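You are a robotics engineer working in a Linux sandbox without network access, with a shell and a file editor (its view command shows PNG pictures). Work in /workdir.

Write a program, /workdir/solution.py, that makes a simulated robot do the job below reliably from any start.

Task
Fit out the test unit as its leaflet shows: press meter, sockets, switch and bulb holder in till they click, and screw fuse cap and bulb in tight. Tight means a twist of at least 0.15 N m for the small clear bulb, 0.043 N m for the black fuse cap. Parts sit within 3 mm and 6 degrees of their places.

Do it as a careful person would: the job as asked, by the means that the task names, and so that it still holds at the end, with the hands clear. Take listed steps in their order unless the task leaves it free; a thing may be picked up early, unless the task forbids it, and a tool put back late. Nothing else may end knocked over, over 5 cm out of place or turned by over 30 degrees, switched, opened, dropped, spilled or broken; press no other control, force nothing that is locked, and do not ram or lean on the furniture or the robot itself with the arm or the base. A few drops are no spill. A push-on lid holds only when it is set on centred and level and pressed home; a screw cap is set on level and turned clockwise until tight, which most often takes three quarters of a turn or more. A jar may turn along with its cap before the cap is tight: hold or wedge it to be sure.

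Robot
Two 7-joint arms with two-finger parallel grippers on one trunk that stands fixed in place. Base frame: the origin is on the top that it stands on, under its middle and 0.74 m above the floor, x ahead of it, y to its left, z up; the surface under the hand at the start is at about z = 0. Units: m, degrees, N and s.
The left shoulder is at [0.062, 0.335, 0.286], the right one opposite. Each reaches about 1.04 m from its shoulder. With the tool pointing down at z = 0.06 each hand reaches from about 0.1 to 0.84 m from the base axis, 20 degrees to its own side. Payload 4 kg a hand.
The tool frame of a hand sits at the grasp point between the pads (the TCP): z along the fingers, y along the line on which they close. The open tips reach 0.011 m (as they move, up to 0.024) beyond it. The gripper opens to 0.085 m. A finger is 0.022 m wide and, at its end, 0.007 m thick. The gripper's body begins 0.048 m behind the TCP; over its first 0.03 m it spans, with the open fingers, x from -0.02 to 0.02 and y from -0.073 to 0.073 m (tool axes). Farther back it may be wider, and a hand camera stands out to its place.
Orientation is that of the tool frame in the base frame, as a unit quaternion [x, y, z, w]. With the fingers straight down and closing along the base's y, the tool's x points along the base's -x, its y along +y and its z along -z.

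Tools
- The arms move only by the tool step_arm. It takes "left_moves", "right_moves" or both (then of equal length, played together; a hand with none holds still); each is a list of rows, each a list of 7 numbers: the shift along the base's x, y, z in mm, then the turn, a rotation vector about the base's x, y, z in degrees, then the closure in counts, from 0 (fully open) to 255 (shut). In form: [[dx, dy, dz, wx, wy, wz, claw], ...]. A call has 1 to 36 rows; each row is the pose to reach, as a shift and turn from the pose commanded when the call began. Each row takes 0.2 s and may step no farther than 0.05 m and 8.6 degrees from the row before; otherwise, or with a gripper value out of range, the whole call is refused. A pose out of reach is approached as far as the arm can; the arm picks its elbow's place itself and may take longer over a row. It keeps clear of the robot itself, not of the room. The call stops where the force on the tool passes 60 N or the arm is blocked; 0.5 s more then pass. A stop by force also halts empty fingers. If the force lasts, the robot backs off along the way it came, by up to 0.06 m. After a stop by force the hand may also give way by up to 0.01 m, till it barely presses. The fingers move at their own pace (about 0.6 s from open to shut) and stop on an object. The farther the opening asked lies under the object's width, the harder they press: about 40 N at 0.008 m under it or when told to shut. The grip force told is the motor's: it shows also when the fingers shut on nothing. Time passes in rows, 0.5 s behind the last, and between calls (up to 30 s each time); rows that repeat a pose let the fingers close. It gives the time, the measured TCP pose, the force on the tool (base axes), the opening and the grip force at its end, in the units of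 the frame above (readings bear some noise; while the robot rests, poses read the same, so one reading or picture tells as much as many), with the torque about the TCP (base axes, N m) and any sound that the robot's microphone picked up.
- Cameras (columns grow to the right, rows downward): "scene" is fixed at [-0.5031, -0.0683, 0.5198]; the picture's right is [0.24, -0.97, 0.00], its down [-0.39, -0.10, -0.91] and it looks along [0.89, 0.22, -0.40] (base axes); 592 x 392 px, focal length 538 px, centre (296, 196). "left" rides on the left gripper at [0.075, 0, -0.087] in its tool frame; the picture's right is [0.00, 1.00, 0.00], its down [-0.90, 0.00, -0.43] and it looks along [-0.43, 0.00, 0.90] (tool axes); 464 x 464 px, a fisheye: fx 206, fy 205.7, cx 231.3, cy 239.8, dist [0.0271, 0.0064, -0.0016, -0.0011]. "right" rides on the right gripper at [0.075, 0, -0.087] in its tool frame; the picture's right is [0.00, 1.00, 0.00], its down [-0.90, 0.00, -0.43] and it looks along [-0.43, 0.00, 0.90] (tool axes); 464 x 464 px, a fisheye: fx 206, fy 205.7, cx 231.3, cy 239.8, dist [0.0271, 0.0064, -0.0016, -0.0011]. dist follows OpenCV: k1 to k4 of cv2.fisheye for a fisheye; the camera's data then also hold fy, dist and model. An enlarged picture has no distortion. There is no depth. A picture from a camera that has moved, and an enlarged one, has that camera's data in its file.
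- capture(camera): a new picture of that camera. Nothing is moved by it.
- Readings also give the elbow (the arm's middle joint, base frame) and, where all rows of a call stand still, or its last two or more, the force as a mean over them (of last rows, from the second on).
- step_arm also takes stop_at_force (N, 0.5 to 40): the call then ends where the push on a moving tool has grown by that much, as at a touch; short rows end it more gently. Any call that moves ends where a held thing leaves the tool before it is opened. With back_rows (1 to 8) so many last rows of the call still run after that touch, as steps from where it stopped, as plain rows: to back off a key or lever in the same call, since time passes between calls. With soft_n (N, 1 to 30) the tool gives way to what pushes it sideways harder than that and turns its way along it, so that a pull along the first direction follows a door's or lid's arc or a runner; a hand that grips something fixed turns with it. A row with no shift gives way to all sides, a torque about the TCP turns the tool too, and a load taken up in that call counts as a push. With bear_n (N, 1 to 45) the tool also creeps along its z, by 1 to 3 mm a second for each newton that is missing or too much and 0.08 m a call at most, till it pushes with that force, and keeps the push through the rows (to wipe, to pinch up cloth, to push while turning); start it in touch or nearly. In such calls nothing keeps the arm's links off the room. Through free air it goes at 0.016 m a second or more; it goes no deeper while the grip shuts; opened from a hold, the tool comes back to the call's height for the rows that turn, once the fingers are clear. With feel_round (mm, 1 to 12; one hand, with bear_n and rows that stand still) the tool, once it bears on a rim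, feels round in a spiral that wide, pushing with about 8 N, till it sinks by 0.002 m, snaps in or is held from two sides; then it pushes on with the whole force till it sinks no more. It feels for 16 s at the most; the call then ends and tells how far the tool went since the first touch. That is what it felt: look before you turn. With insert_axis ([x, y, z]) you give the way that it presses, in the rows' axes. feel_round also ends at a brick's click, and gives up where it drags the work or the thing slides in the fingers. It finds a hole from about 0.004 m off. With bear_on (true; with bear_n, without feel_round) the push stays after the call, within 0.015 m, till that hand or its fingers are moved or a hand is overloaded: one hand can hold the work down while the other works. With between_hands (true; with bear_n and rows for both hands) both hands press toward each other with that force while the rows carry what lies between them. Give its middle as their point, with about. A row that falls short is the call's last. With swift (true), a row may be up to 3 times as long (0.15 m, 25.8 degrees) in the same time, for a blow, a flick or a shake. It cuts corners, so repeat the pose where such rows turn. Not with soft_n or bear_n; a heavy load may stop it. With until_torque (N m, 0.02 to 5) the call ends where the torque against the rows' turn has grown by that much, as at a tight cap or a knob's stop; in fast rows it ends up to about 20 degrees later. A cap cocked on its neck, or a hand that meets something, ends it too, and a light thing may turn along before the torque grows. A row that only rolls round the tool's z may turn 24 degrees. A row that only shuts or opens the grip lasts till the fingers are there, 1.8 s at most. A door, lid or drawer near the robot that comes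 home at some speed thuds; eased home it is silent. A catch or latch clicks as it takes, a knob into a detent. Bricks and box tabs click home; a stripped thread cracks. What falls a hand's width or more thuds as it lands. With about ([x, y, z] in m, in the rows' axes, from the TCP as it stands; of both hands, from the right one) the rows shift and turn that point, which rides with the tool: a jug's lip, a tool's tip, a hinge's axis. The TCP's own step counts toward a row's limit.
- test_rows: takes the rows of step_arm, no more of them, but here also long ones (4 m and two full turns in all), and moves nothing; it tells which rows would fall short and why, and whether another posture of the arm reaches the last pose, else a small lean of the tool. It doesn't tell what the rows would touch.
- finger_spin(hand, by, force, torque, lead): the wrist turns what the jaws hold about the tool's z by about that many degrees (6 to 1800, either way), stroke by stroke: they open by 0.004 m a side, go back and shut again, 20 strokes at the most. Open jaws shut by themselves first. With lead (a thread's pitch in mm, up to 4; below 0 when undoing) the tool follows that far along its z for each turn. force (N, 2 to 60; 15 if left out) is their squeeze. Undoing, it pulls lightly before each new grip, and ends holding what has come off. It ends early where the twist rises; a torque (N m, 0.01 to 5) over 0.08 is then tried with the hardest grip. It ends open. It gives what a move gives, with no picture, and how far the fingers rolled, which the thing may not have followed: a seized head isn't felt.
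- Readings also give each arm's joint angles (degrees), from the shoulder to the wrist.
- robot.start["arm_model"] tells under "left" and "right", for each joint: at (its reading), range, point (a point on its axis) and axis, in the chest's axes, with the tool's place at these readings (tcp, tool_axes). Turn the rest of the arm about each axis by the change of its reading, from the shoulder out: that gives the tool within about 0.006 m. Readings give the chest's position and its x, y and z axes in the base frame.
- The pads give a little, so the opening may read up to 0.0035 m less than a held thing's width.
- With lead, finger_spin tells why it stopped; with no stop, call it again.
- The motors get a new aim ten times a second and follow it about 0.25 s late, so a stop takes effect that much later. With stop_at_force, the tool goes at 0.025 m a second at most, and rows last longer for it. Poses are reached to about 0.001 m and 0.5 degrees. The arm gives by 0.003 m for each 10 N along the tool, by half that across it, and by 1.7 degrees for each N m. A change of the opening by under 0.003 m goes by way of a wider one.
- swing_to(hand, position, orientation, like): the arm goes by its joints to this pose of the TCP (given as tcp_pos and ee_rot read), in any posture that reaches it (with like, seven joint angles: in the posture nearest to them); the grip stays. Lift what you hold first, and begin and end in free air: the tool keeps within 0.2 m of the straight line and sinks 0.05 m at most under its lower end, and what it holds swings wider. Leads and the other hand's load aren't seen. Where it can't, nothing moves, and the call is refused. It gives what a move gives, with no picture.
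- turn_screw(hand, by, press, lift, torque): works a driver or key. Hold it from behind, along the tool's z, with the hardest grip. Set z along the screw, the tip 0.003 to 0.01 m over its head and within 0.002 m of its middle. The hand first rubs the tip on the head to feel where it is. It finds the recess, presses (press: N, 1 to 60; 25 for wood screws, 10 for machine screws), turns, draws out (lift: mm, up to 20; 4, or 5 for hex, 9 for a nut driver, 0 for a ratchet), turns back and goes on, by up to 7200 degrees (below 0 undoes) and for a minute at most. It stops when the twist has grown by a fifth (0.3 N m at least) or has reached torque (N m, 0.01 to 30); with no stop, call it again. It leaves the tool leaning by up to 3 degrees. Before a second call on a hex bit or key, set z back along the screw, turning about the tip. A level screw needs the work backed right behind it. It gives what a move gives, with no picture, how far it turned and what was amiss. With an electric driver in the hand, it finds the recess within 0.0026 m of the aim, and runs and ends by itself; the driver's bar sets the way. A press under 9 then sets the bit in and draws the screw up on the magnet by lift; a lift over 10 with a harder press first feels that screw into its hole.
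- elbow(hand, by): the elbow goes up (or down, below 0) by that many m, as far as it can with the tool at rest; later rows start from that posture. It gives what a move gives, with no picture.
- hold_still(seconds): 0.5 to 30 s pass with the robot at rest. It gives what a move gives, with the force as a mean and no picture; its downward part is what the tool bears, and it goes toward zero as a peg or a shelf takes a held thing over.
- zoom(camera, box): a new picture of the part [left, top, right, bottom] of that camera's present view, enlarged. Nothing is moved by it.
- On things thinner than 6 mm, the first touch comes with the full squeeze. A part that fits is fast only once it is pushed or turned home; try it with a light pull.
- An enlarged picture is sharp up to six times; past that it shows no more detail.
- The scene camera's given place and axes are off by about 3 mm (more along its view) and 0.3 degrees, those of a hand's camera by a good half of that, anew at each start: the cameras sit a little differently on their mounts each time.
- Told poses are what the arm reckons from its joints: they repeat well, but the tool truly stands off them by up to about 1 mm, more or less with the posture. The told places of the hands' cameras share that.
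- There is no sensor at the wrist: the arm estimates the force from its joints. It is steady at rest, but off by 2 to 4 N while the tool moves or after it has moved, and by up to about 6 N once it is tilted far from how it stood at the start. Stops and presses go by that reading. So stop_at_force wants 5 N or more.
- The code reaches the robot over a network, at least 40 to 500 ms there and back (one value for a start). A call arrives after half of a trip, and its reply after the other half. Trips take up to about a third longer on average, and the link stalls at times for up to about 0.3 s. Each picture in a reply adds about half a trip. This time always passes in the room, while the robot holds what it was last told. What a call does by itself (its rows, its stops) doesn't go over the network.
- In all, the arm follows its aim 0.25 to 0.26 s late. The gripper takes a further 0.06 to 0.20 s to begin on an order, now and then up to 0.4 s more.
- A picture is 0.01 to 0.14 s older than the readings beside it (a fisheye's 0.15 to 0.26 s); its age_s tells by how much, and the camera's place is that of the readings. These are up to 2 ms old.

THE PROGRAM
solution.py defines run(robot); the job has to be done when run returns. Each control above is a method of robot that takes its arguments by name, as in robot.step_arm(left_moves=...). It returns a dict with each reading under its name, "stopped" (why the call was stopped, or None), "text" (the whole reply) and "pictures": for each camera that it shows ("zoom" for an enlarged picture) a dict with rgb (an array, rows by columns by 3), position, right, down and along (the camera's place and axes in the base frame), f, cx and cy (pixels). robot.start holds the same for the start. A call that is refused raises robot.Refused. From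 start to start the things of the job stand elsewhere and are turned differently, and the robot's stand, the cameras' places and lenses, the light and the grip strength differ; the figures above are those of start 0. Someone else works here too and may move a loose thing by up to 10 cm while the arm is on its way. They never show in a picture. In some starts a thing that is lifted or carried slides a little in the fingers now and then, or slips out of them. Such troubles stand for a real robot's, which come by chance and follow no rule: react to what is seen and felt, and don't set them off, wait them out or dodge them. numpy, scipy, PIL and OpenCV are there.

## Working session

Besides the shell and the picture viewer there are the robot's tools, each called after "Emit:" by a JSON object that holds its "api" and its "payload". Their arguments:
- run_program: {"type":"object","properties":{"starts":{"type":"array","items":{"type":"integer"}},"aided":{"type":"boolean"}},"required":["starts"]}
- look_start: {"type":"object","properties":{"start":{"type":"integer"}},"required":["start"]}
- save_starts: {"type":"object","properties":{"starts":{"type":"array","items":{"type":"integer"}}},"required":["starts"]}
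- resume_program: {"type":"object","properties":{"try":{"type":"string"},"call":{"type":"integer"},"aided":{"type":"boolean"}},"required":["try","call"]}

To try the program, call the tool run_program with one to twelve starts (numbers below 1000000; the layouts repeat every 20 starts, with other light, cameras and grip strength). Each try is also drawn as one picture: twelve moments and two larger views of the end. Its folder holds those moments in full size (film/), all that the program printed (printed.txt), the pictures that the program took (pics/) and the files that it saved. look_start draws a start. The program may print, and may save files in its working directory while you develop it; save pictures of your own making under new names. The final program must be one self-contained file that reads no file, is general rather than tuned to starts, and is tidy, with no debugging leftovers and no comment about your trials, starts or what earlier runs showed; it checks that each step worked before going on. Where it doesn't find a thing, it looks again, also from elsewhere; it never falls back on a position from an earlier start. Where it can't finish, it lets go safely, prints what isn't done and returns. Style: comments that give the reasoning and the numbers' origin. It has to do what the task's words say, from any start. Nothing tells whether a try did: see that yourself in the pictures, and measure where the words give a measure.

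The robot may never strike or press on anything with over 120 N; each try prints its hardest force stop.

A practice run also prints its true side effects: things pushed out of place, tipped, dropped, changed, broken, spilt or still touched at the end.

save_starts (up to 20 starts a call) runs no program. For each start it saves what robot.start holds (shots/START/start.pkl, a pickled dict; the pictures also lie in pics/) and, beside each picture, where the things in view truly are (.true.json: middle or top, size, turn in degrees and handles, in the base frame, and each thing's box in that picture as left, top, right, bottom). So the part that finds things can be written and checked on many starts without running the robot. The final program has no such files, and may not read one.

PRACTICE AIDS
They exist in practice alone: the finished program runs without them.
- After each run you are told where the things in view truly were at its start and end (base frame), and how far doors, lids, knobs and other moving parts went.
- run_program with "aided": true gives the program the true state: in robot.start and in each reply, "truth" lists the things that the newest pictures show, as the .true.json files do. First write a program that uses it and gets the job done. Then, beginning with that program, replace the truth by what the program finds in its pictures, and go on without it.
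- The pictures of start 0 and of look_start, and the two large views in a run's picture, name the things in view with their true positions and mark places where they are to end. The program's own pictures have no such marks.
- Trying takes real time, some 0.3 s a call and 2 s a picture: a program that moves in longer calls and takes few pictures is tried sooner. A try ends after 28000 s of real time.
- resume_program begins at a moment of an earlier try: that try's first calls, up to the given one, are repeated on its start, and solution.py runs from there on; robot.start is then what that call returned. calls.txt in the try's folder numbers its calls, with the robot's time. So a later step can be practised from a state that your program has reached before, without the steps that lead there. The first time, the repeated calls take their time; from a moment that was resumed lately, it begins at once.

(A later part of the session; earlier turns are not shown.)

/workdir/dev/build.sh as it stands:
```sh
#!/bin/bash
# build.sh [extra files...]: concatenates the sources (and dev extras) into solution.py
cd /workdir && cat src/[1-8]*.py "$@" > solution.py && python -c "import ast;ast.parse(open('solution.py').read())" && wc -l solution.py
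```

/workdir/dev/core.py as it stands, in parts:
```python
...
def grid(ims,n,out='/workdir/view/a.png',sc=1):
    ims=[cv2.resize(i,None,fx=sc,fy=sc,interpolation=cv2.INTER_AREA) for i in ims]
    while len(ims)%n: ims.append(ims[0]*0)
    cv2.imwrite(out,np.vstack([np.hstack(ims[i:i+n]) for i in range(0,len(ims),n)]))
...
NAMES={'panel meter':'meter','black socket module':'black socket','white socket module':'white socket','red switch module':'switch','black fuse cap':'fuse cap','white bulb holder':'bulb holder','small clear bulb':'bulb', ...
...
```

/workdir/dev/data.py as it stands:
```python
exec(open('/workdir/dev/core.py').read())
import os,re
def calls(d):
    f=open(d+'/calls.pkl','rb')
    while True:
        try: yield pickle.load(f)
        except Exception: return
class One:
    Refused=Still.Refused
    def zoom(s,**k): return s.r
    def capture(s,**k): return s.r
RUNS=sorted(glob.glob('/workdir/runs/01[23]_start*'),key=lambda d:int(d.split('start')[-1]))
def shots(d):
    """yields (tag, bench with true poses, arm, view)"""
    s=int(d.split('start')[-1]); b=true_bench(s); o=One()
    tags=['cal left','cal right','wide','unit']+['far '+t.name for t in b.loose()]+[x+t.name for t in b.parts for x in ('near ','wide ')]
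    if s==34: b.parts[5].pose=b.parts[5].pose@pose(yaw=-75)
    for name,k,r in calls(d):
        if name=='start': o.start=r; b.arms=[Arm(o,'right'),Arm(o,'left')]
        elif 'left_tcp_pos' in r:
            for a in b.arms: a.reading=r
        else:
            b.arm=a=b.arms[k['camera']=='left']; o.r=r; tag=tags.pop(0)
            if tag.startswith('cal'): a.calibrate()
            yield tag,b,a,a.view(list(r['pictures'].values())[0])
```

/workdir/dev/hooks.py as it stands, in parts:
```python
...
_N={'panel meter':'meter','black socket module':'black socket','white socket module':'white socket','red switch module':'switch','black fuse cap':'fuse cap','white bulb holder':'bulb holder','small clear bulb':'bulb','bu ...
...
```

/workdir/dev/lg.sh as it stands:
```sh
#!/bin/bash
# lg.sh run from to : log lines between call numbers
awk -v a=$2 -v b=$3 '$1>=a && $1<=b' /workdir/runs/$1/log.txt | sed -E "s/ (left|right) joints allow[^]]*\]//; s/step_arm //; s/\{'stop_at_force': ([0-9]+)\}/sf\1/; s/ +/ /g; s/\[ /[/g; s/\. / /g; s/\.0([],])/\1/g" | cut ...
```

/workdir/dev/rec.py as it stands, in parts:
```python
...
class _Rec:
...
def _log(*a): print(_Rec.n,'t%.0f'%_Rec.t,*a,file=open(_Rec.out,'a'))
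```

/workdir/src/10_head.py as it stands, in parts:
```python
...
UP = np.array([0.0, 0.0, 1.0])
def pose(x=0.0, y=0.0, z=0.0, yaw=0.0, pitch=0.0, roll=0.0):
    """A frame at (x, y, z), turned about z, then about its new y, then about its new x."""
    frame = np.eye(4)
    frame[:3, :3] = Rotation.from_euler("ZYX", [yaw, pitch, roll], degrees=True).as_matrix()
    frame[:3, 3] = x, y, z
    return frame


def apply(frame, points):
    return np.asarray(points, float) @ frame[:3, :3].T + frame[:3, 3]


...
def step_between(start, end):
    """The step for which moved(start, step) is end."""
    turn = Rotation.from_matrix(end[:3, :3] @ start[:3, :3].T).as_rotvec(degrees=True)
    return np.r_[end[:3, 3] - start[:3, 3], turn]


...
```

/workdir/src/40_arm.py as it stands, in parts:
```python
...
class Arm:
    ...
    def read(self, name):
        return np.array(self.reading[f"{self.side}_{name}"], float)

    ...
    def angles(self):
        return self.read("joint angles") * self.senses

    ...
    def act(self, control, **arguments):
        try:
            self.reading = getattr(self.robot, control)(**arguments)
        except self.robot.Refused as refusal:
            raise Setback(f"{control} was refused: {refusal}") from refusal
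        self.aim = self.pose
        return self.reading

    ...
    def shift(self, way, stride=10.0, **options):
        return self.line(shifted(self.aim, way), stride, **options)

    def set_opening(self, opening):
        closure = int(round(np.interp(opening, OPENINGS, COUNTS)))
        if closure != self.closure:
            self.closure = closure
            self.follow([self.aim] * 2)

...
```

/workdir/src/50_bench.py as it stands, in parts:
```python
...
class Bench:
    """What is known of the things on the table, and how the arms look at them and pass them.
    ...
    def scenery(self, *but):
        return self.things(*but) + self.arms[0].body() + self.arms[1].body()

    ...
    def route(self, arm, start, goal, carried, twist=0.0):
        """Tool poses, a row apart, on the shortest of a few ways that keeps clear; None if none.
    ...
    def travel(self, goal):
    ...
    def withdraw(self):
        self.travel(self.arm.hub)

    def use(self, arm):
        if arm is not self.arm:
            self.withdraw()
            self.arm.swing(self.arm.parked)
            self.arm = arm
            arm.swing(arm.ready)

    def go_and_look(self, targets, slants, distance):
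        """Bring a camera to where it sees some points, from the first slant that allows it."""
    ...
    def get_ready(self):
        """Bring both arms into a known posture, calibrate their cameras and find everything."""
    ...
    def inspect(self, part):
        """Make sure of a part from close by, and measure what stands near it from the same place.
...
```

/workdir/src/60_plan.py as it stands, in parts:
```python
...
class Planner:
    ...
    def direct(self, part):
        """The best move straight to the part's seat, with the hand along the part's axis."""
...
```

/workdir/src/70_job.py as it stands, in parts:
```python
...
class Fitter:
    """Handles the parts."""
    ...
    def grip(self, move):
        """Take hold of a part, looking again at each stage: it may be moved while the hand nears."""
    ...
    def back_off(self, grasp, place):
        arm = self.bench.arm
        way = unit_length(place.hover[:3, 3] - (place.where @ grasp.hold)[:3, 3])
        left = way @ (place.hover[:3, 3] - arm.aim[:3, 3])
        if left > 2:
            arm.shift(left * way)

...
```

```bash
cd /workdir && cat > dev/slides.py <<'E'
# true position of the held part in the tool frame through each carry
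exec(open('/workdir/dev/data.py').read())
for d in sorted(sum([glob.glob(f'/workdir/runs/{a}*') for a in sys.argv[1:]],[])):
    prev={}
    for i,(n,k,r) in enumerate(calls(d)):
        if isinstance(r,str) or 'left_tcp_pos' not in r: continue
        for h in ('left','right'):
            if r[h+'_gripper_force']<8: prev.pop(h,None); continue
            R=Rotation.from_quat(r[h+'_ee_rot']).as_matrix(); p=1000*np.array(r[h+'_tcp_pos'])
            c=[(norm(1000*np.array(t['centre'])-p),t) for t in r.get('truth') or [] if t['name'] in NAMES and (h not in prev or t['name']==prev[h][2])]
            if not c: continue
            t=min(c,key=lambda e:e[0])[1]; q=(1000*np.array(t['centre'])-p)@R; tl=t['tilt']
            hl=np.degrees(np.arccos(-R[2,2]))
            if h in prev and (norm(q-prev[h][0])>1.8 or abs(tl-prev[h][1])>2 and hl<2 and prev[h][3]<2): print(d[-10:],i,h,t['name'],'slid',(q-prev[h][0]).round(1),'tilt',prev[h][1],tl,'w',r[h+'_gripper_width'],r[h+'_gripper_force'],[a for a in k if 'moves' not in a])
            prev[h]=(q,tl,t['name'],hl)
E
python dev/slides.py 015
```

```text
15_start42 272 left black fuse cap slid [-0.4 -0.1  0.4] tilt 3 0 w 0.0157 28.0 ['stop_at_force']
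15_start42 314 left small clear bulb slid [-0.3 -0.1  0.9] tilt 1 4 w 0.044 14.1 ['stop_at_force']
15_start45 29 right panel meter slid [-0.7 -0.2  2.8] tilt 0 0 w 0.0428 20.4 []
15_start45 54 right black socket module slid [-0.9  0.  -2.3] tilt 0 0 w 0.0388 21.7 ['stop_at_force']
15_start45 89 right red switch module slid [-3.9 -0.4  6.1] tilt 1 17 w 0.0192 21.1 []
15_start45 145 right white bulb holder slid [ 0.1  1.9 60.3] tilt 0 0 w 0.0 16.7 []
15_start45 165 right white bulb holder slid [-1.4  0.3 -5.4] tilt 0 0 w 0.0409 20.8 ['stop_at_force']
15_start46 162 left white bulb holder slid [-1.7 -0.  -4.1] tilt 0 0 w 0.0389 20.4 ['stop_at_force']
15_start47 67 right black socket module slid [  8.4 -24.3  80.3] tilt 0 86 w 0.0 25.1 []
15_start47 84 right black socket module slid [0.5 0.1 0.6] tilt 82 88 w 0.0291 30.8 ['stop_at_force']
15_start47 119 left black socket module slid [ 85.8 -36.3  98.3] tilt 0 91 w 0.0 21.7 []
15_start47 160 right black socket module slid [0.6 0.1 2.8] tilt 79 74 w 0.0348 30.7 []
15_start47 181 left black socket module slid [1.9 0.4 0.9] tilt 79 76 w 0.0348 31.2 []
15_start52 37 left panel meter slid [-1.  -2.1 -0. ] tilt 0 0 w 0.0428 34.8 []
15_start52 84 left white socket module slid [-0.5 -1.8  0. ] tilt 0 1 w 0.0387 34.9 []
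15_start52 147 left black fuse cap slid [-2.   0.7  0.4] tilt 1 1 w 0.016 34.7 []
15_start56 161 right black fuse cap slid [ 4.4 -0.  -2. ] tilt 15 40 w 0.0156 41.3 ['bear_n', 'feel_round', 'insert_axis']/workdir/dev/slides.py:13: RuntimeWarning: invalid value encountered in arccos
  hl=np.degrees(np.arccos(-R[2,2]))
```

```bash
cd /workdir && dev/lg.sh 015_start45 170 181 150 | grep -v " [rl] [0-9]"; echo; dev/lg.sh 015_start52 109 112 330; echo;  dev/lg.sh 015_start54 148 215 140 | grep -v -E " [rl] [0-9]+ \[|elbow|swing"
```

```text
171 t452 rec [406 -47 19.] bulb 0.81 [372.4, -32.6, 11.5, -25, 78.4, -4.6]
171 t452 rec [406 -47 19.] bulb 0.81 [372.4, -32.6, 11.5, -20.2, 78.5, 0.1]
172 t452 refine unit True 0.91 [-0.8 0.2 -0.5 -0 0.1 0.1] 
173 t452 refine stand True 0.96 [1 1.9 -0.3 0 -0 0.3] true[-0 -0 -0.] tilt 0
175 t452 rec [-56 -158 15.] bulb 0.35 [-50.4, -86.7, -0.1, -0.2, -0, -0]
175 t452 rec [-56 -158 15.] bulb 0.42 [-61.1, -150.6, 11.6, 105.3, 78.1, 0.1]
175 t452 scan puzzles [[-56, -158, 15]] missing []
175 t452 SETBACK no hand can get at it
175 t452 look at [411 -47 20.]
177 t490 rec [406 -45 19.] bulb 0.80 [372.1, -31.9, 11.5, -26.8, 78.3, -6.3]
177 t490 rec [406 -45 19.] bulb 0.81 [371.9, -32, 11.7, -21.6, 78.5, -1.4]
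178 t490 refine unit True 0.89 [-0.4 -0.2 -0.3 0 -0.1 0.6] 
179 t490 refine stand True 0.99 [-0.4 1 -0.1 -0 0 -0.1] true[0 -1 -0.] tilt 0
180 t490 scan puzzles [] missing []
180 t490 SETBACK no hand can get at it
180 t490 look at [410 -46 20.]

109 t265 scan puzzles [] missing []
109 t265 MOVE switch right -> unit [277.9, 98.4, 45.8, 45, -0, 0.1] grasp 0.0 w 19/30 src 1.1 tgt 1.6 [0, 0, 40.3, 90, 0, 0]
110 t270  r 2 [252.1 232.1 123 ] F [0.3 -0.3 0.7] w 30.8 0.1 q [76 48 9 69 -8 64 34]
111 t273  r 13 [116.3 181.9 179.7] F [0.4 0.7 -1.2] w 30.8 0.1 q [90 34 11 84 -7 63 15] right hand out of reach, approached as far as the arm can: row 8 (row 8: the arm would meet the other arm; sho
111 t273 SETBACK the hand was stopped on its way (None)
111 t273 look at [64 163 18.]
112 t275  r 7 [255.8 94.1 123.8] F [-1 0.6 1.8] w 30.8 0.2 q [78 34 19 98 -14 51 7]

148 t276 refine unit True 0.93 [1.4 -1.8 0.3 0.1 0 0 ] 
148 t276 SETBACK it has slid in the fingers
151 t287  r 20 sf7 [491 210.1 47.6] F [0.3 -0.6 2.2] w 15.6 36.8 q [52 57 0 64 2 46 -9] stopped in row 18 (right hand): the force on the too
153 t290 look at [495 215 14.]
155 t293 rec [495 215 17.] fuse cap -11.04 [470, 188.3, -0.1, -0, -0, -0]
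155 t293 rec [495 215 17.] fuse cap -1.62 [477.9, 208.3, 2.9, -106.8, 75.6, 1]
157 t293 rec [437 191 15.] fuse cap 0.36 [432.9, 196.8, -0, -0.3, 0, -0]
157 t293 rec [437 191 15.] fuse cap 0.84 [423.4, 183.3, 8.7, -173.2, 88.1, -179.6]
157 t293 scan puzzles [] missing []
157 t293 SETBACK it is no longer where it was seen
157 t293 look at [438 185 8.]
159 t299 rec [440 185 8.] fuse cap 0.83 [422.7, 183.4, 8.7, -179.8, 88.6, 173.2]
159 t299 rec [440 185 8.] fuse cap 0.83 [422.7, 183.3, 8.6, 179.8, 88.7, 172.8]
160 t299 scan puzzles [] missing []
160 t299 MOVE fuse cap right -> table [451.5, 129.8, 9.4, -149.8, 88.6, 173.2] grasp 0.0 w 17/28 src 1.1 tgt 1.0 [-19.6, 0.1, 26.8, 179.8, -
162 t310 refine fuse cap True 0.82 [2.7 0.6 -1 0.6 -3.2 0.6] true[-1 -0 -0.] tilt 90
163 t313  r 9 sf7 [451 187.5 28 ] F [-0.4 2.1 1 ] w 28.4 0.2 q [57 60 8 60 -5 58 -43]
164 t313 refine fuse cap True 0.88 [-0.1 0.2 -0.4 -0.4 0.5 0.1] true[-1 -0 0.] tilt 90
169 t325  r 20 sf7 [473.3 146.1 28.5] F [-0.9 -0.5 2 ] w 15.6 36.3 q [49 59 1 63 -1 57 -11] stopped in row 20 (right hand): the force on the
171 t328 look at [463 138 9.]
173 t331 rec [465 140 9.] fuse cap 0.78 [450, 129.5, 9.5, -146.2, 86.9, -179.6]
173 t331 rec [465 140 9.] fuse cap 0.78 [455.4, 125.1, 3.6, 55.3, 73.9, -1.5]
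174 t331 scan puzzles [] missing []
174 t331 MOVE fuse cap right -> table [457.4, 124.9, 10.3, -116.2, 86.9, -179.6] grasp 0.0 w 17/28 src 1.0 tgt 1.0 [-19.6, -0, 26.2, -180, -
176 t342 refine fuse cap True 0.84 [1.2 0.9 -0.2 2.4 -4.4 3.3] true[-1 -1 -2.] tilt 90
177 t345  r 9 sf7 [471.8 146 29.5] F [0.9 -0.3 1.2] w 28.4 0.1 q [50 56 1 70 1 50 -14]
178 t345 refine fuse cap True 0.86 [-0.4 -0.9 -1.4 0.3 0.8 -0 ] true[-0 -1 -0.] tilt 90
179 t346  r 1 sf7 [472.1 145.3 27.5] F [-0.9 -0.2 1.3] w 28.4 0.1 q [50 56 1 69 1 50 -13]
180 t346 refine fuse cap True 0.87 [-0.7 0.1 -0.4 -0.3 0 -0.1] true[0 -1 0.] tilt 90
185 t358  r 19 sf7 [469.9 149.7 27.3] F [-0.6 -0.5 6.9] w 16.0 36.9 q [47 60 -5 62 5 59 11]
187 t361 look at [464 138 10.]
189 t364 rec [465 140 9.] fuse cap 0.70 [453.8, 123.3, 9.9, -124.7, 85.7, 176.4]
189 t364 rec [465 140 9.] fuse cap 0.76 [462.3, 122.2, 2.6, 96.2, 64.2, -0.6]
191 t364 rec [207 73 71.] fuse cap -0.14 [234.5, 99.2, 56, 0.8, 0, -0]
191 t364 rec [207 73 71.] fuse cap 0.04 [189.9, 74.3, 64.6, -143.9, 88.1, 174.8]
191 t364 scan puzzles [[207, 73, 71]] missing []
191 t364 MOVE fuse cap left -> stand [160.7, -150.2, 5.7, -105.2, 0, 0] grasp 3.3 w 17/28 src 1.5 tgt 2.1 [-10.9, -0.1, 44.6, 0.3, -14.2, -0
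198 t388 refine fuse cap False 0.43 [0 0 0 0 0 0.] true[3 3 -2.] tilt 90
198 t388 SETBACK it is no longer where it was seen
199 t388 scan puzzles [] missing ['fuse cap']
199 t388 look at [160 140 10.]
203 t399 rec [456 137 15.] fuse cap 0.43 [447.6, 140.8, -0, 0.8, -0, -0]
203 t399 rec [456 137 15.] fuse cap 0.81 [454.7, 124.6, 8.4, -126.8, 88.9, 169.5]
203 t399 scan puzzles [] missing []
203 t399 look at [461 137 8.]
205 t406 rec [462 140 8.] fuse cap 0.82 [454.3, 125.3, 8.4, -127.6, 88.8, 169.6]
205 t406 rec [462 140 8.] fuse cap 0.82 [456.9, 124.5, 2.8, 70.2, 77.8, 0.9]
206 t406 scan puzzles [] missing []
206 t406 MOVE fuse cap left -> table [480.8, 205.8, 9.2, -157.6, 88.8, 169.6] grasp 0.0 w 17/28 src 1.6 tgt 1.1 [-19.6, 0.1, 26.9, 179.8, -8
209 t420 refine fuse cap True 0.84 [-0.6 -0.4 -1.3 2.5 -1.6 0.4] true[3 0 0.] tilt 90
210 t423  l 9 sf7 [465.7 148 27.4] F [0.7 -0.6 0.2] w 28.4 0.0 q [42 43 23 107 -23 34 -69]
211 t423 refine fuse cap True 0.89 [0.1 -0.5 -0.4 -0.9 0.1 0.1] true[3 1 1.] tilt 90
```

```bash
cd /workdir && dev/lg.sh 015_start42 150 262 140 | grep -v -E " [rl] [0-9]+ \[|elbow|swing" | head -70
```

```text
152 t309  r 19 sf7 [477.7 -165.8 45.3] F [-1.2 1.1 4.6] w 15.7 27.8 q [2 38 -17 116 -1 17 45] stopped in row 17 (right hand): the force on t
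154 t312 look at [480 -160 14.]
156 t315 rec [480 -160 17.] fuse cap -0.42 [465.5, -186.9, -0.1, -0.2, 0, 0]
156 t315 rec [480 -160 17.] fuse cap 0.29 [438.5, -178.1, 8.7, 157.7, 87.8, 179.5]
158 t315 rec [460 -190 15.] fuse cap 0.39 [481.9, -205.3, -0.2, -0.4, -0, -0]
158 t315 rec [460 -190 15.] fuse cap 0.72 [445.8, -181.7, 2.6, -31.6, 72.8, 0.4]
159 t315 rec [465 -73 15.] fuse cap -0.70 [478.8, -70.3, 0.2, -0.2, -0, 0]
159 t315 rec [465 -73 15.] fuse cap -0.13 [443.3, -65.7, 2.9, 44.3, 75.3, 0.8]
159 t315 scan puzzles [[465, -73, 15]] missing []
159 t315 SETBACK it is no longer where it was seen
159 t315 look at [457 -189 7.]
161 t325 rec [459 -190 8.] fuse cap 0.73 [449.1, -180.6, 2.6, -38.7, 70.1, 1.9]
161 t325 rec [459 -190 8.] fuse cap 0.72 [447.7, -178.5, 2.9, -43.1, 74.4, -1]
162 t325 scan puzzles [] missing []
162 t325 MOVE fuse cap right -> stand [419.3, 7.2, 6.5, -30, -0, -0] grasp 2.7 w 17/28 src 1.0 tgt 5.9 [-15.2, 0.2, 41, -0.7, -30.1, -0]
164 t335 refine fuse cap True 0.76 [-2.1 1.4 0.2 5.6 5.3 -1.1] true[3 -2 11.] tilt 180
165 t339  r 10 sf7 [474.2 -204.1 26.4] F [0.5 4.4 4.3] w 28.8 0.1 q [0 64 6 75 -32 84 -21]
166 t339 refine fuse cap True 0.52 [-0.7 0.3 -0.4 2.5 2.3 -0.1] true[3 -2 12.] tilt 180
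167 t340  r 1 sf7 [474.4 -205 24 ] F [0 3.6 4.4] w 28.8 0.1 q [-1 66 5 73 -33 87 -21]
168 t340 refine fuse cap True 0.56 [-0.3 0.2 -0.3 1.9 1.2 0.1] true[3 -2 13.] tilt 180
169 t342  r 1 sf7 [475.3 -205.8 23.3] F [-0.4 3.5 10.8] w 28.8 0.3 q [-2 68 4 71 -33 90 -20]
174 t351 held [-0.1 0.7 -0.1 0 0.1 0.5] shares [0.38, 0.26, 0.44, 0.41, 0.36] true[-10 7 5.] tilt 97
175 t351 refine stand True 0.95 [4.1 2.5 -0.1 0 0 -1.8] true[1 1 -1.] tilt 0
177 t357  r 22 sf7 [411.1 19.5 54.9] F [-0.1 -1.4 1.1] w 16.0 27.9 q [76 47 21 99 23 41 -112] stopped in row 17 (right hand): the force on t
179 t360 look at [419 7 21.]
181 t365 rec [419 7 23.] fuse cap 0.65 [422, 10.3, 6.6, -29.8, -0, -0]
181 t365 rec [419 7 23.] fuse cap 0.84 [403.8, 20, 29.2, -24.9, 71.7, 2.3]
182 t365 refine stand True 1.00 [0.4 1 -0.4 0 0 -0.1] true[0 0 -0.] tilt 0
183 t365 scan puzzles [] missing []
183 t365 MOVE fuse cap right -> table [240, -85, 0, 180, 0, 0] grasp 1.3 w 17/28 src 4.6 tgt 1.6 [-19.2, 0.3, 34.6, 179.2, 51.7, -0]
186 t406 refine fuse cap False 0.44 [0 0 0 0 0 0.] true[-5 3 -1.] tilt 90
186 t406 SETBACK it is no longer where it was seen
188 t406 rec [513 194 15.] bulb holder 0.27 [532.2, 234.1, 0.2, 10.5, 0, 0]
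188 t406 rec [513 194 15.] bulb holder 0.44 [533.2, 233.6, 22, -80.8, 87, -177.8]
188 t406 scan puzzles [[513, 194, 15]] missing ['fuse cap']
188 t406 look at [513 194 15.]
190 t413 scan puzzles [] missing ['fuse cap']
190 t413 look at [260 480 10.]
196 t428 rec [517 331 15.] bulb holder 0.34 [534.4, 396.5, 0, 6.6, 0, -0]
196 t428 rec [517 331 15.] bulb holder 0.55 [530.3, 415.5, 22.1, 113.2, 86.1, -160.1]
197 t428 rec [-48 477 15.] bulb holder 0.53 [-77.5, 563, -0.3, 62.8, -0, 0]
197 t428 rec [-48 477 15.] bulb holder 0.57 [-64.4, 584.1, 22.1, -41.4, 44.5, 95.7]
197 t428 scan puzzles [[517, 331, 15], [-48, 477, 15]] missing ['fuse cap']
197 t428 look at [517 331 15.]
200 t436 rec [155 787 15.] bulb holder 0.46 [147.6, 815.6, 0.1, -0.3, -0, -0]
200 t436 rec [155 787 15.] bulb holder 0.51 [153.1, 794.4, 22.1, -73.7, 86.2, -161.8]
200 t436 scan puzzles [[155, 787, 15]] missing ['fuse cap']
200 t436 look at [-48 477 15.]
202 t445 scan puzzles [] missing ['fuse cap']
202 t445 look at [155 787 15.]
205 t449 scan puzzles [] missing ['fuse cap']
205 t449 look at [102 -41 10.]
209 t461 rec [420 359 15.] fuse cap 0.00 [375.6, 314.2, 0, 0, 0, 0]
209 t461 rec [420 359 15.] fuse cap 0.00 [454.7, 358.8, 2.8, -135, 75, 0]
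209 t461 scan puzzles [[420, 359, 15]] missing ['fuse cap']
209 t461 look at [420 359 15.]
212 t468 rec [516 59 15.] bulb holder 0.28 [537.8, 77.2, 0.1, 45.8, -0, -0]
212 t468 rec [516 59 15.] bulb holder 0.42 [554.8, 85.4, 22.1, -0.1, 83.9, 180]
212 t468 scan puzzles [[516, 59, 15]] missing ['fuse cap']
212 t468 look at [516 59 15.]
214 t474 scan puzzles [] missing ['fuse cap']
214 t474 look at [-21 277 10.]
220 t492 scan puzzles [] missing ['fuse cap']
220 t492 look at [660 -85 10.]
223 t498 rec [521 100 15.] fuse cap 0.53 [528, 138.6, -0, 0.2, 0, -0]
223 t498 rec [521 100 15.] bulb holder 0.51 [560.6, 163.9, 22.1, -91.4, 45, 93]
223 t498 scan puzzles [[521, 100, 15]] missing ['fuse cap']
223 t498 look at [521 100 15.]
227 t506 rec [412 97 15.] fuse cap 0.00 [396.6, 115.6, 0, 0, 0, 0]
227 t506 rec [412 97 15.] fuse cap 0.00 [399.4, 142.8, 2.8, -60, 75, -0]
```

```bash
cd /workdir && python - <<'E'
exec(open('/workdir/dev/data.py').read())
for i,(n,k,r) in enumerate(calls('runs/015_start52')):
    if i==111: print([l for l in r['text'].split('\n') if 'reach' in l]); print(np.array(k['right_moves'])[[6,7,8,12]].round(), r['left_joint angles'], r['left_tcp_pos'], r['right_elbow'])
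E
cat > dev/e9.py <<'E'


# experiment: let each part fall on its way, then picture it from several sides
def run(robot):
    robot=_Rec(robot); b=Bench(robot); f=Fitter(b); rng=np.random.default_rng(int(robot.start['pictures']['left']['rgb'].sum()))
    b.get_ready(); data=[]
    def truth(p): return next((d for d in _Rec.truth or () if _N.get(d['name'])==p.name),None)
    def keep(tag,p,v): data.append((tag,p.name,truth(p),dict(v.__dict__,rgb=v.rgb.astype(np.uint8)),[(x.name,x.pose,round(2*abs(x.solids[0].corners[:,1]).min()) if x.name=='hand' else 0) for x in b.scenery(p)])); _pk.dump(data,open('fallen.pkl','wb'))
    for p in b.parts:
        try:
            b.inspect(p); m=f.planner.direct(p)
            if not m: continue
            b.use(m.arm); a=m.arm; a.set_opening(m.grasp.opening); b.travel(m.source.hover); f.grip(m); f.back_off(m.grasp,m.source)
            P=b.route(a,a.aim,m.target.hover,[a.hand,a.held],a.angles[6])[:22]; k=int(rng.uniform(.1,.75)*len(P))
            a.act('step_arm',**{a.side+'_moves':[[*step_between(a.aim,w).tolist(),a.closure if i<k else 0] for i,w in enumerate(P[:k+3])]})
            a.held=None; a.closure=0; a.shift(60*UP,20); a.act('hold_still',seconds=2)
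            a.capture(); a.act('hold_still',seconds=.5); t=truth(p)
            if not t: b.withdraw(); a.capture(); a.act('hold_still',seconds=.5); t=truth(p)
            _log('FELL',p.name,'from',P[k][:3,3].round(),t and (t['centre'],t['tilt'],t['foot_top_z']))
            if not t: continue
            c=1000*np.array(t['centre']); p.pose=pose(*c)@pose(*-p.centre); p.plain=False
            for sl in ((50,35),(35,20),(50,35),(20,5)):
                if b.go_and_look(apply(p.pose,p.corners),sl,300):
                    v=b.arm.zoom(c,p.radius+20); b.arm.act('hold_still',seconds=.5); keep('zoom',p,v)
            keep('wide',p,b.arm.capture())
            p.fitted=True
        except Setback as e: _log('FAILED',e)
E
dev/build.sh dev/rec.py dev/hooks.py dev/e9.py
```

```text
['right hand out of reach, approached as far as the arm can: row 8 (row 8: the arm would meet the other arm; short by 0.027 m and 1.0 degrees)']
[[-135.  -49.   57.   -0.    0.   -7.  164.]
 [-161.  -59.   57.   -0.    0.   -8.  164.]
 [-188.  -69.   57.   -0.    0.   -9.  164.]
 [-188.  -69.  -38.   -0.    0.   -9.  164.]] [-3.5, -12.2, 0.5, 22.5, 1.0, 104.7, -0.1] [0.3064, 0.3518, 0.876] [0.0651, -0.0923, 0.6329]
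1688 solution.py
```

Emit:
{"api": "run_program", "payload": {"starts": [60,61,64,68,69,70,71,73], "aided": true}}

```text
start 60: the program ran to its end; ended at 406 s after 214 calls; force stops 0; side effects: none; picture: runs/016_start60/film.png
truly, at the start (base frame, m): panel meter middle [0.497, 0.392, 0.015], turned -175.0 degrees; black socket module middle [0.2, 0.288, 0.015], turned -51.0 degrees; white socket module middle [0.45, 0.286, 0.015], turned -108.0 degrees; red switch module middle [0.187, 0.059, 0.013], turned 111.0 degrees; black fuse cap middle [0.206, -0.162, 0.017], turned -82.0 degrees; white bulb holder middle [0.15, 0.22, 0.019], turned -45.0 degrees; small clear bulb middle [0.104, 0.074, 0.037], turned 65.0 degrees; test unit leaflet middle [0.457, -0.015, 0.133], turned -134.0 degrees; bulb stand middle [0.21, -0.03, 0.013], turned -135.0 degrees
truly, at the end (base frame, m): panel meter middle [0.489, 0.411, 0.02], turned -174.0 degrees; black socket module middle [0.27, 0.268, 0.015], turned -8.0 degrees; white socket module middle [0.447, 0.283, 0.015], turned -110.0 degrees; red switch module middle [0.201, 0.076, 0.013], turned 100.0 degrees; black fuse cap middle [0.25, -0.077, 0.017], turned -109.0 degrees; white bulb holder middle [0.15, 0.22, 0.019], turned -45.0 degrees; small clear bulb middle [0.173, 0.085, 0.037], turned 85.0 degrees; bulb stand middle [0.21, -0.03, 0.013], turned -135.0 degrees; test unit leaflet middle [0.457, -0.015, 0.133], turned -134.0 degrees

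start 61: the program ran to its end; ended at 335 s after 217 calls; force stops 0; side effects: none; picture: runs/016_start61/film.png
truly, at the start (base frame, m): panel meter middle [0.418, 0.176, 0.015], turned -50.0 degrees; black socket module middle [0.187, 0.228, 0.015], turned -9.0 degrees; white socket module middle [0.368, 0.24, 0.015], turned -18.0 degrees; red switch module middle [0.153, -0.06, 0.013], turned 171.0 degrees; black fuse cap middle [0.339, -0.02, 0.017], turned -57.0 degrees; white bulb holder middle [0.113, 0.007, 0.019], turned -10.0 degrees; small clear bulb middle [0.221, -0.162, 0.037], turned -170.0 degrees; test unit leaflet middle [0.471, -0.114, 0.133], turned -135.0 degrees; bulb stand middle [0.175, -0.136, 0.013], turned -135.0 degrees
truly, at the end (base frame, m): panel meter middle [0.382, 0.1, 0.071], turned -115.0 degrees; black socket module middle [0.173, 0.205, 0.015], turned 106.0 degrees; white socket module middle [0.362, 0.234, 0.015], turned -14.0 degrees; red switch module middle [0.069, -0.037, 0.013], turned 162.0 degrees; black fuse cap middle [0.388, 0.022, 0.008], turned -48.0 degrees; white bulb holder middle [0.135, 0.039, 0.021], turned -25.0 degrees; small clear bulb middle [0.283, -0.131, 0.019], turned -75.0 degrees; bulb stand middle [0.175, -0.136, 0.013], turned -135.0 degrees; test unit leaflet middle [0.471, -0.114, 0.133], turned -135.0 degrees

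start 64: the program ran to its end; ended at 443 s after 217 calls; force stops 0; side effects: none; picture: runs/016_start64/film.png
truly, at the start (base frame, m): panel meter middle [0.263, 0.221, 0.015], turned 125.0 degrees; black socket module middle [0.379, 0.346, 0.015], turned 56.0 degrees; white socket module middle [0.383, 0.186, 0.015], turned -157.0 degrees; red switch module middle [0.036, -0.157, 0.013], turned 96.0 degrees; black fuse cap middle [0.149, -0.082, 0.017], turned 125.0 degrees; white bulb holder middle [0.228, -0.126, 0.019], turned -103.0 degrees; small clear bulb middle [0.324, -0.061, 0.037], turned 12.0 degrees; test unit leaflet middle [0.435, -0.15, 0.133], turned -135.0 degrees; bulb stand middle [0.139, -0.172, 0.013], turned -135.0 degrees
truly, at the end (base frame, m): panel meter middle [0.346, 0.25, 0.015], turned 124.0 degrees; black socket module middle [0.382, 0.328, 0.016], turned 63.0 degrees; white socket module middle [0.383, 0.185, 0.015], turned -161.0 degrees; red switch module middle [0.128, -0.062, 0.009], turned 55.0 degrees; black fuse cap middle [0.149, -0.081, 0.017], turned 99.0 degrees; white bulb holder middle [0.22, -0.124, 0.021], turned -23.0 degrees; small clear bulb middle [0.307, -0.082, 0.019], turned 38.0 degrees; test unit leaflet middle [0.435, -0.15, 0.133], turned -135.0 degrees; bulb stand middle [0.139, -0.172, 0.013], turned -135.0 degrees

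start 68: the program ran to its end; ended at 336 s after 185 calls; force stops 0; side effects: none; picture: runs/016_start68/film.png
truly, at the start (base frame, m): panel meter middle [0.381, 0.441, 0.015], turned 171.0 degrees; black socket module middle [0.266, 0.276, 0.015], turned -2.0 degrees; white socket module middle [0.171, 0.242, 0.015], turned -57.0 degrees; red switch module middle [0.525, -0.087, 0.013], turned 80.0 degrees; black fuse cap middle [0.354, -0.003, 0.017], turned 111.0 degrees; white bulb holder middle [0.209, 0.022, 0.019], turned 5.0 degrees; small clear bulb middle [0.321, 0.071, 0.037], turned 163.0 degrees; bulb stand middle [0.42, -0.023, 0.013], turned -90.0 degrees; test unit leaflet middle [0.573, 0.209, 0.133], turned -92.0 degrees
truly, at the end (base frame, m): panel meter middle [0.381, 0.441, 0.015], turned 171.0 degrees; black socket module middle [0.214, 0.274, 0.016], turned -14.0 degrees; white socket module middle [0.313, 0.328, 0.016], turned -101.0 degrees; red switch module middle [0.481, -0.03, 0.013], turned 89.0 degrees; black fuse cap middle [0.365, 0.021, 0.008], turned 64.0 degrees; white bulb holder middle [0.36, 0.13, 0.075], turned -175.0 degrees; small clear bulb middle [0.314, 0.033, 0.019], turned 168.0 degrees; test unit leaflet middle [0.573, 0.209, 0.133], turned -92.0 degrees; bulb stand middle [0.42, -0.023, 0.013], turned -90.0 degrees

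start 69: the program ran to its end; ended at 453 s after 253 calls; force stops 0; side effects: none; picture: runs/016_start69/film.png
truly, at the start (base frame, m): panel meter middle [0.405, 0.268, 0.015], turned 73.0 degrees; black socket module middle [0.534, 0.318, 0.015], turned -111.0 degrees; white socket module middle [0.49, 0.213, 0.015], turned -173.0 degrees; red switch module middle [0.249, 0.281, 0.013], turned 136.0 degrees; black fuse cap middle [0.126, 0.062, 0.017], turned -94.0 degrees; white bulb holder middle [0.159, 0.011, 0.019], turned -137.0 degrees; small clear bulb middle [0.158, -0.202, 0.037], turned 120.0 degrees; test unit leaflet middle [0.474, -0.09, 0.133], turned -131.0 degrees; bulb stand middle [0.21, -0.101, 0.013], turned -135.0 degrees
truly, at the end (base frame, m): panel meter middle [0.405, 0.267, 0.015], turned 73.0 degrees; black socket module middle [0.535, 0.319, 0.015], turned -115.0 degrees; white socket module middle [0.38, 0.138, 0.022], turned -118.0 degrees; red switch module middle [0.231, 0.28, 0.013], turned -59.0 degrees; black fuse cap middle [0.127, 0.062, 0.017], turned -77.0 degrees; white bulb holder middle [0.209, 0.045, 0.019], turned -5.0 degrees; small clear bulb middle [0.212, 0.002, 0.019], turned -77.0 degrees; bulb stand middle [0.21, -0.101, 0.013], turned -135.0 degrees; test unit leaflet middle [0.474, -0.09, 0.133], turned -131.0 degrees

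start 70: the program ran to its end; ended at 400 s after 193 calls; force stops 0; side effects: none; picture: runs/016_start70/film.png
truly, at the start (base frame, m): panel meter middle [0.46, 0.362, 0.015], turned -4.0 degrees; black socket module middle [0.568, 0.254, 0.015], turned -72.0 degrees; white socket module middle [0.295, 0.345, 0.015], turned -179.0 degrees; red switch module middle [0.146, -0.193, 0.013], turned 84.0 degrees; black fuse cap middle [0.223, 0.26, 0.017], turned -103.0 degrees; white bulb holder middle [0.275, -0.035, 0.019], turned 178.0 degrees; small clear bulb middle [0.147, 0.239, 0.037], turned 47.0 degrees; test unit leaflet middle [0.434, -0.084, 0.133], turned -136.0 degrees; bulb stand middle [0.139, -0.101, 0.013], turned -135.0 degrees
truly, at the end (base frame, m): panel meter middle [0.515, 0.356, 0.015], turned -4.0 degrees; black socket module middle [0.409, 0.212, 0.015], turned -107.0 degrees; white socket module middle [0.264, 0.251, 0.018], turned -154.0 degrees; red switch module middle [0.181, -0.015, 0.013], turned 61.0 degrees; black fuse cap middle [0.178, 0.178, 0.008], turned -126.0 degrees; white bulb holder middle [0.211, -0.093, 0.021], turned 40.0 degrees; small clear bulb middle [0.147, 0.239, 0.037], turned 47.0 degrees; test unit leaflet middle [0.434, -0.084, 0.133], turned -135.0 degrees; bulb stand middle [0.139, -0.101, 0.013], turned -135.0 degrees

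start 71: the program ran to its end; ended at 325 s after 224 calls; force stops 0; side effects: none; picture: runs/016_start71/film.png
truly, at the start (base frame, m): panel meter middle [0.213, 0.201, 0.015], turned -43.0 degrees; black socket module middle [0.374, 0.263, 0.015], turned -90.0 degrees; white socket module middle [0.458, 0.247, 0.015], turned -161.0 degrees; red switch module middle [0.372, -0.24, 0.013], turned -139.0 degrees; black fuse cap middle [0.399, -0.196, 0.017], turned 170.0 degrees; white bulb holder middle [0.184, 0.051, 0.019], turned 39.0 degrees; small clear bulb middle [0.24, -0.072, 0.037], turned 37.0 degrees; bulb stand middle [0.42, -0.123, 0.013], turned -90.0 degrees; test unit leaflet middle [0.614, 0.102, 0.133], turned -90.0 degrees
truly, at the end (base frame, m): panel meter middle [0.222, 0.201, 0.015], turned -46.0 degrees; black socket module middle [0.371, 0.258, 0.015], turned -91.0 degrees; white socket module middle [0.394, 0.158, 0.051], turned -86.0 degrees; red switch module middle [0.345, -0.041, 0.014], turned -102.0 degrees; black fuse cap middle [0.402, -0.193, 0.017], turned 150.0 degrees; white bulb holder middle [0.244, 0.063, 0.019], turned 144.0 degrees; small clear bulb middle [0.31, -0.026, 0.028], turned 45.0 degrees; bulb stand middle [0.42, -0.123, 0.013], turned -90.0 degrees; test unit leaflet middle [0.614, 0.102, 0.133], turned -90.0 degrees

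start 73: the program ran to its end; ended at 521 s after 247 calls; force stops 0; side effects: none; picture: runs/016_start73/film.png
truly, at the start (base frame, m): panel meter middle [0.249, 0.239, 0.015], turned -23.0 degrees; black socket module middle [0.72, 0.26, 0.015], turned 151.0 degrees; white socket module middle [0.487, 0.303, 0.015], turned 100.0 degrees; red switch module middle [0.18, 0.093, 0.013], turned 35.0 degrees; black fuse cap middle [0.226, 0.049, 0.017], turned -119.0 degrees; white bulb holder middle [0.165, 0.163, 0.019], turned -117.0 degrees; small clear bulb middle [0.344, -0.012, 0.037], turned 168.0 degrees; test unit leaflet middle [0.537, -0.03, 0.133], turned -134.0 degrees; bulb stand middle [0.245, -0.066, 0.013], turned -135.0 degrees
truly, at the end (base frame, m):
```

```bash
cd /workdir; grep -h -E "FELL|FAILED" runs/016*/log.txt | cut -d' ' -f3- | sed -E 's/ +/ /g; s/\[ /[/g; s/\. / /g; s/\.\]/]/; s/FELL //; s/0\.//g' | sort | cut -c1-110
```

```text
FAILED it is no longer where it was seen
FAILED it is no longer where it was seen
FAILED it is no longer where it was seen
FAILED it is no longer where it was seen
FAILED the fingers didn't close on it
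black socket from [269 171 130] ([173, 205, 015], 180, [0, 029])
black socket from [269 268 130] ([27, 268, 015], 0, [0, 029])
black socket from [299 273 130] ([214, 274, 016], 79, [-004, 036])
black socket from [362 241 130] ([371, 258, 015], 0, [0, 029])
black socket from [368 318 130] ([382, 328, 016], 79, [-004, 036])
black socket from [397 206 131] ([409, 212, 015], 0, [0, 029])
black socket from [534 319 130] ([535, 319, 015], 0, [0, 029])
black socket from [721 259 130] ([773, 234, 015], 180, [0, 029])
bulb from [182 88 179] ([173, 085, 037], 0, [0, 074])
bulb from [221 -104 182] ([212, 002, 019], 77, [-017, 055])
bulb from [245 -91 184] ([283, -131, 019], 77, [-011, 049])
bulb from [281 -46 189] ([307, -082, 019], 77, [-014, 053])
bulb from [283 -38 174] ([31, -026, 028], 53, [-016, 072])
bulb from [344 9 170] None
bulb holder from [216 5 142] ([135, 039, 021], 94, [-007, 049])
bulb holder from [232 -79 139] ([22, -124, 021], 94, [-005, 046])
bulb holder from [235 25 140] ([209, 045, 019], 0, [0, 038])
bulb holder from [262 -9 136] ([211, -093, 021], 94, [-002, 043])
bulb holder from [269 112 141] None
bulb holder from [273 50 139] ([244, 063, 019], 180, [0, 038])
bulb holder from [332 105 143] ([36, 13, 075], 0, [056, 094])
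fuse cap from [126 62 130] ([127, 062, 017], 0, [0, 033])
fuse cap from [148 -82 130] ([149, -081, 017], 0, [0, 033])
fuse cap from [198 156 132] ([178, 178, 008], 90, [-004, 019])
fuse cap from [218 -80 131] ([25, -077, 017], 180, [0, 033])
fuse cap from [236 57 131] ([293, 03, 008], 90, [-004, 019])
fuse cap from [325 -15 130] ([388, 022, 008], 90, [-002, 018])
fuse cap from [338 70 132] ([365, 021, 008], 90, [-004, 019])
fuse cap from [399 -195 130] ([402, -193, 017], 0, [0, 033])
meter from [238 194 130] ([222, 201, 015], 0, [0, 029])
meter from [283 222 130] ([278, 224, 015], 0, [0, 029])
meter from [372 103 130] ([382, 1, 071], 0, [056, 085])
meter from [397 166 130] ([405, 267, 015], 0, [0, 029])
meter from [483 366 130] ([489, 411, 02], 79, [-004, 044])
switch from [149 -36 130] ([128, -062, 009], 78, [-003, 021])
switch from [181 -19 131] ([181, -015, 013], 0, [0, 026])
switch from [181 92 130] ([215, 118, 013], 180, [0, 026])
switch from [197 71 130] ([2, 076, 013], 0, [0, 026])
switch from [255 237 130] ([231, 28, 013], 180, [0, 026])
switch from [343 -46 131] ([341, -043, 013], 0, [0, 026])
switch from [472 -20 130] ([481, -03, 013], 0, [0, 026])
white socket from [261 213 115] ([264, 251, 018], 79, [-004, 04])
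white socket from [306 218 130] ([313, 328, 016], 79, [-004, 036])
white socket from [359 224 130] ([362, 234, 015], 0, [0, 029])
white socket from [363 156 130] ([38, 138, 022], 79, [0, 044])
white socket from [379 167 130] ([394, 158, 051], 0, [036, 065])
white socket from [382 186 130] ([383, 185, 015], 0, [0, 029])
white socket from [399 219 130] ([415, 252, 016], 79, [-004, 036])
white socket from [427 272 130] ([447, 283, 015], 0, [0, 029])
```

```bash
cd /workdir && for d in runs/016*; do grep -B5 FAILED $d/log.txt | grep -v -E "SETBACK|elbow" | sed -E "s/^/${d:14} /; s/step_arm //; s/\{'stop_at_force': ([0-9]+)\}/sf\1/; s/ +/ /g; s/\[ /[/g; s/\. / /g; s/\.0([],])/\1/g" | cut -c1-125; done; tail -5 runs/016_start73/log.txt | cut -c1-200
```

```text
61 118 t187 refine switch True 0.93 [3 -0.5 0.2 0 0.1 -1 ] true[-5 2 -1.] tilt 1
61 119 t190  r 9 sf7 [155.4 -60.9 40.2] F [-1.3 1.8 2.1] w 36.4 0.1 q [73 29 3 136 -6 16 -73]
61 120 t190 refine switch True 0.47 [0.4 0.3 0.2 0 -0.1 1.1] true[-87 24 -1.] tilt 0
61 121 t192  r 2 [155.4 -60.8 40.3] F [-1.8 0.1 1.8] w 0.0 28.7 q [73 29 3 136 -6 16 -73]
61 121 t192 FAILED the fingers didn't close on it
64 20 t63 scan puzzles [] missing []
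64 21 t69  r 2 [369.3 64.5 132 ] F [0.8 0.7 0 ] w 66.3 0.1 q [55 36 5 90 -4 54 -29]
64 22 t72  r 9 [261.9 222 87.2] F [-0.1 2 1.4] w 66.3 0.1 q [70 49 1 72 -1 59 -34]
64 23 t72 refine meter False 0.32 [0 0 0 0 0 0.] true[59 19 0.] tilt 0
64 23 t72 FAILED it is no longer where it was seen
68 28 t97  r 21 [-187.9 -168.4 215 ] F [0.1 -1.1 1.4] w 85.3 0.0 q [117 7 -33 119 5 56 -112]
68 29 t97 rec [-107 -178 19.] white socket 0.41 [-151.2, -162.1, 0.2, -2.4, -0, 0]
68 29 t97 rec [-107 -178 19.] bulb holder 0.44 [-148.4, -138.8, 22.2, 79.7, 87.4, 169.1]
68 30 t97 scan puzzles [] missing ['meter']
68 30 t97 FAILED it is no longer where it was seen
68 --
68 183 t332 refine unit True 0.88 [0.2 1.8 0.9 -0 -0.1 0.3] 
68 185 t332 rec [459 -8 15.] meter 0.20 [497.4, 5.5, 0, 84.9, 0, 0]
68 185 t332 rec [459 -8 15.] bulb 0.29 [474.8, -14.7, 11.5, 61.6, 80.4, -0.2]
68 185 t332 scan puzzles [[459, -8, 15]] missing ['meter']
68 185 t332 FAILED it is no longer where it was seen
70 29 t92  swing_to l [427.3 72.7 330.5] F [-0.6 -0.2 0.1] w 85.1 0.1 q [33 19 -2 79 1 82 0]
70 30 t93  l 2 [427.5 72.8 330.4] F [-0.8 -0.5 0.1] w 66.4 0.0 q [33 19 -2 79 1 82 0]
70 31 t98  l 19 [459 364.4 88.1] F [-1.2 0 1.8] w 66.4 0.1 q [13 32 25 114 -21 39 -60]
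70 32 t98 refine meter False 0.08 [0 0 0 0 0 0.] true[56 -8 -2.] tilt 0
70 32 t98 FAILED it is no longer where it was seen
242 t516   . hold_still r  {'seconds': 2} [344.6  51.6 266.1] F [ 2.4  0.8 -2.1] w 85.2 0.1 q [ 46  25 -10  82   4  73   3]
244 t518   . hold_still r  {'seconds': 0.5} [344.6  51.6 266.1] F [ 2.2  0.8 -1.5] w 85.2 0.1 q [ 46  25 -10  82   4  73   3]
245 t519   . step_arm r 3  [348.4  13.6 330.9] F [ 0.4  0.1 -1.9] w 85.2 0.1 q [44 19 -8 79  3 82 -2]
247 t521   . hold_still r  {'seconds': 0.5} [348.8  13.2 330.6] F [ 0.1  0.6 -2.6] w 85.2 0.0 q [44 20 -8 78  3 82 -2]
247 t521 FELL bulb from [344.   9. 170.] None
```

```bash
cd /workdir && dev/lg.sh 016_start68 8 27 110 | grep -v -E " [rl] [0-9]+ \[|elbow|swing"; dev/lg.sh 016_start68 176 184 110 | grep -v -E "elbow|swing"; grep "rec.* bulb 0.[6-9]" runs/016_start68/log.txt | cut -c1-110; python - <<'E'
exec(open('/workdir/dev/data.py').read())
ims=[]
for i,(n,k,r) in enumerate(calls('runs/016_start68')):
    if n in('zoom','capture') and (i in (29,30) or i>=180):
        im=list(r['pictures'].values())[0]['rgb'][...,::-1].copy(); cv2.putText(im,str(i),(5,20),0,.7,(0,255,255),2); ims.append(im)
grid(ims,4,sc=.6)
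E
```

```text
8 t18 refine unit True 0.97 [0.1 2.9 -0.7 -0 0 -0.1] 
8 t18 unit True [359.6, 201.2, -0.7, -90.1, -0, -0] [485.9, 208.6, -0.7, -91.6, -0, -0]
10 t18 rec [314 70 15.] bulb 0.81 [320.6, 70.1, -0.8, -1.1, 0, -0]
10 t18 rec [314 70 15.] bulb 0.62 [328.6, 116.2, 11.4, -87.7, 88.7, 21.2]
11 t18 rec [352 -6 15.] fuse cap 0.93 [353.7, -4, -0.1, -0.1, 0, -0]
11 t18 rec [352 -6 15.] fuse cap 0.71 [351.4, -7.9, 33.6, -179.9, 0, 180]
12 t18 rec [421 -25 15.] stand 0.98 [419.3, -24.1, 0.1, -90.1, 0, 0]
13 t18 rec [204 21 15.] bulb holder 0.87 [208.5, 21.5, -0.1, 4.3, -0, -0]
13 t18 rec [204 21 15.] bulb holder 0.63 [228.1, 27.8, 21.9, 31.2, 88.7, -166]
14 t18 rec [527 -91 15.] switch 0.86 [524.5, -88.6, 0.1, 79.9, -0, 0]
14 t18 rec [527 -91 15.] switch 0.59 [547.6, -97.9, 9.4, -100.5, -11.3, 77.3]
15 t18 rec [253 280 15.] black socket 0.86 [266.1, 274.7, 0.2, 177.4, 0, 0]
15 t18 rec [253 280 15.] black socket 0.75 [264.5, 280.9, 29.4, -93.3, 0, 180]
16 t18 rec [165 246 15.] white socket 0.81 [171, 240.9, 0, 123, 0, 0]
16 t18 rec [165 246 15.] white socket 0.48 [159.6, 260, 13.4, -108, 78.4, -41]
16 t18 scan puzzles [] missing ['meter']
16 t18 look at [420 -20 10.]
19 t44 rec [471 124 15.] white socket 0.34 [486, 86, 0, 172.6, 0, 0]
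19 t44 rec [471 124 15.] bulb holder 0.44 [487.9, 106.8, 22.1, 5, 44.8, 95.5]
20 t44 rec [-54 167 15.] bulb holder 0.54 [-81.1, 263.7, 0.3, 12.5, -0, -0]
20 t44 rec [-54 167 15.] bulb holder 0.52 [-58.1, 256.2, 22.1, -1.8, 85.8, 176.9]
20 t44 scan puzzles [[471, 124, 15], [-54, 167, 15]] missing ['meter']
20 t44 look at [471 124 15.]
23 t57 rec [-58 77 15.] switch 0.42 [-60.3, 76.8, 0.1, 102.1, 0, 0]
23 t57 rec [-58 77 15.] bulb holder 0.50 [-72.6, 134.9, 22.3, 78.6, 84, 176.9]
24 t57 rec [-59 -190 15.] black socket 0.47 [-82.9, -145.3, 0.1, 128.2, -0, 0]
24 t57 rec [-59 -190 15.] meter 0.60 [-91.4, -177.6, 17.4, -86.8, -2.8, 82.5]
25 t57 rec [-59 -190 15.] bulb holder 0.44 [-82.7, -225.1, 0.4, -0.1, 0, 0]
25 t57 rec [-59 -190 15.] switch 0.68 [-76.5, -126.4, 9.6, -4.3, 1, 81.1]
26 t57 scan puzzles [[-58, 77, 15], [-59, -190, 15]] missing []
26 t57 look at [-119 -195 12.]
176 t326  hold_still r {'seconds': 0.5} [218.8 -140.5 876.4] F [0.2 -2.2 1.6] w 85.3 0.1 q [49 -12 1 22 -2 105
176 t326 look at [360 130 81.]
177 t328  l 6 [337.7 41.5 276.9] F [-1.1 -0.5 -0.6] w 85.3 0.1 q [51 14 7 96 -2 70 -44]
179 t329  hold_still r {'seconds': 0.5} [218.8 -140.4 876.4] F [0.1 -2.5 1 ] w 85.3 0.1 q [49 -12 1 22 -2 105 
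180 t329 look at [321 70 41.]
181 t332  l 9 [480.3 196.5 148.1] F [-0.5 -0.1 0.4] w 85.3 0.1 q [21 28 5 102 -3 51 26]
182 t332 rec [321 70 36.] bulb 0.39 [343.9, 42.1, -0, 0.3, 0, 0]
182 t332 rec [321 70 36.] bulb 0.74 [323.5, 73.1, 11.4, -98.5, 71.4, -2.1]
183 t332 refine unit True 0.88 [0.2 1.8 0.9 -0 -0.1 0.3] 
10 t18    rec [314.  70.  15.] bulb 0.81 [320.6, 70.1, -0.8, -1.1, 0.0, -0.0]
10 t18    rec [314.  70.  15.] bulb 0.62 [328.6, 116.2, 11.4, -87.7, 88.7, 21.2]
182 t332    rec [321.  70.  36.] bulb 0.74 [323.5, 73.1, 11.4, -98.5, 71.4, -2.1]
```

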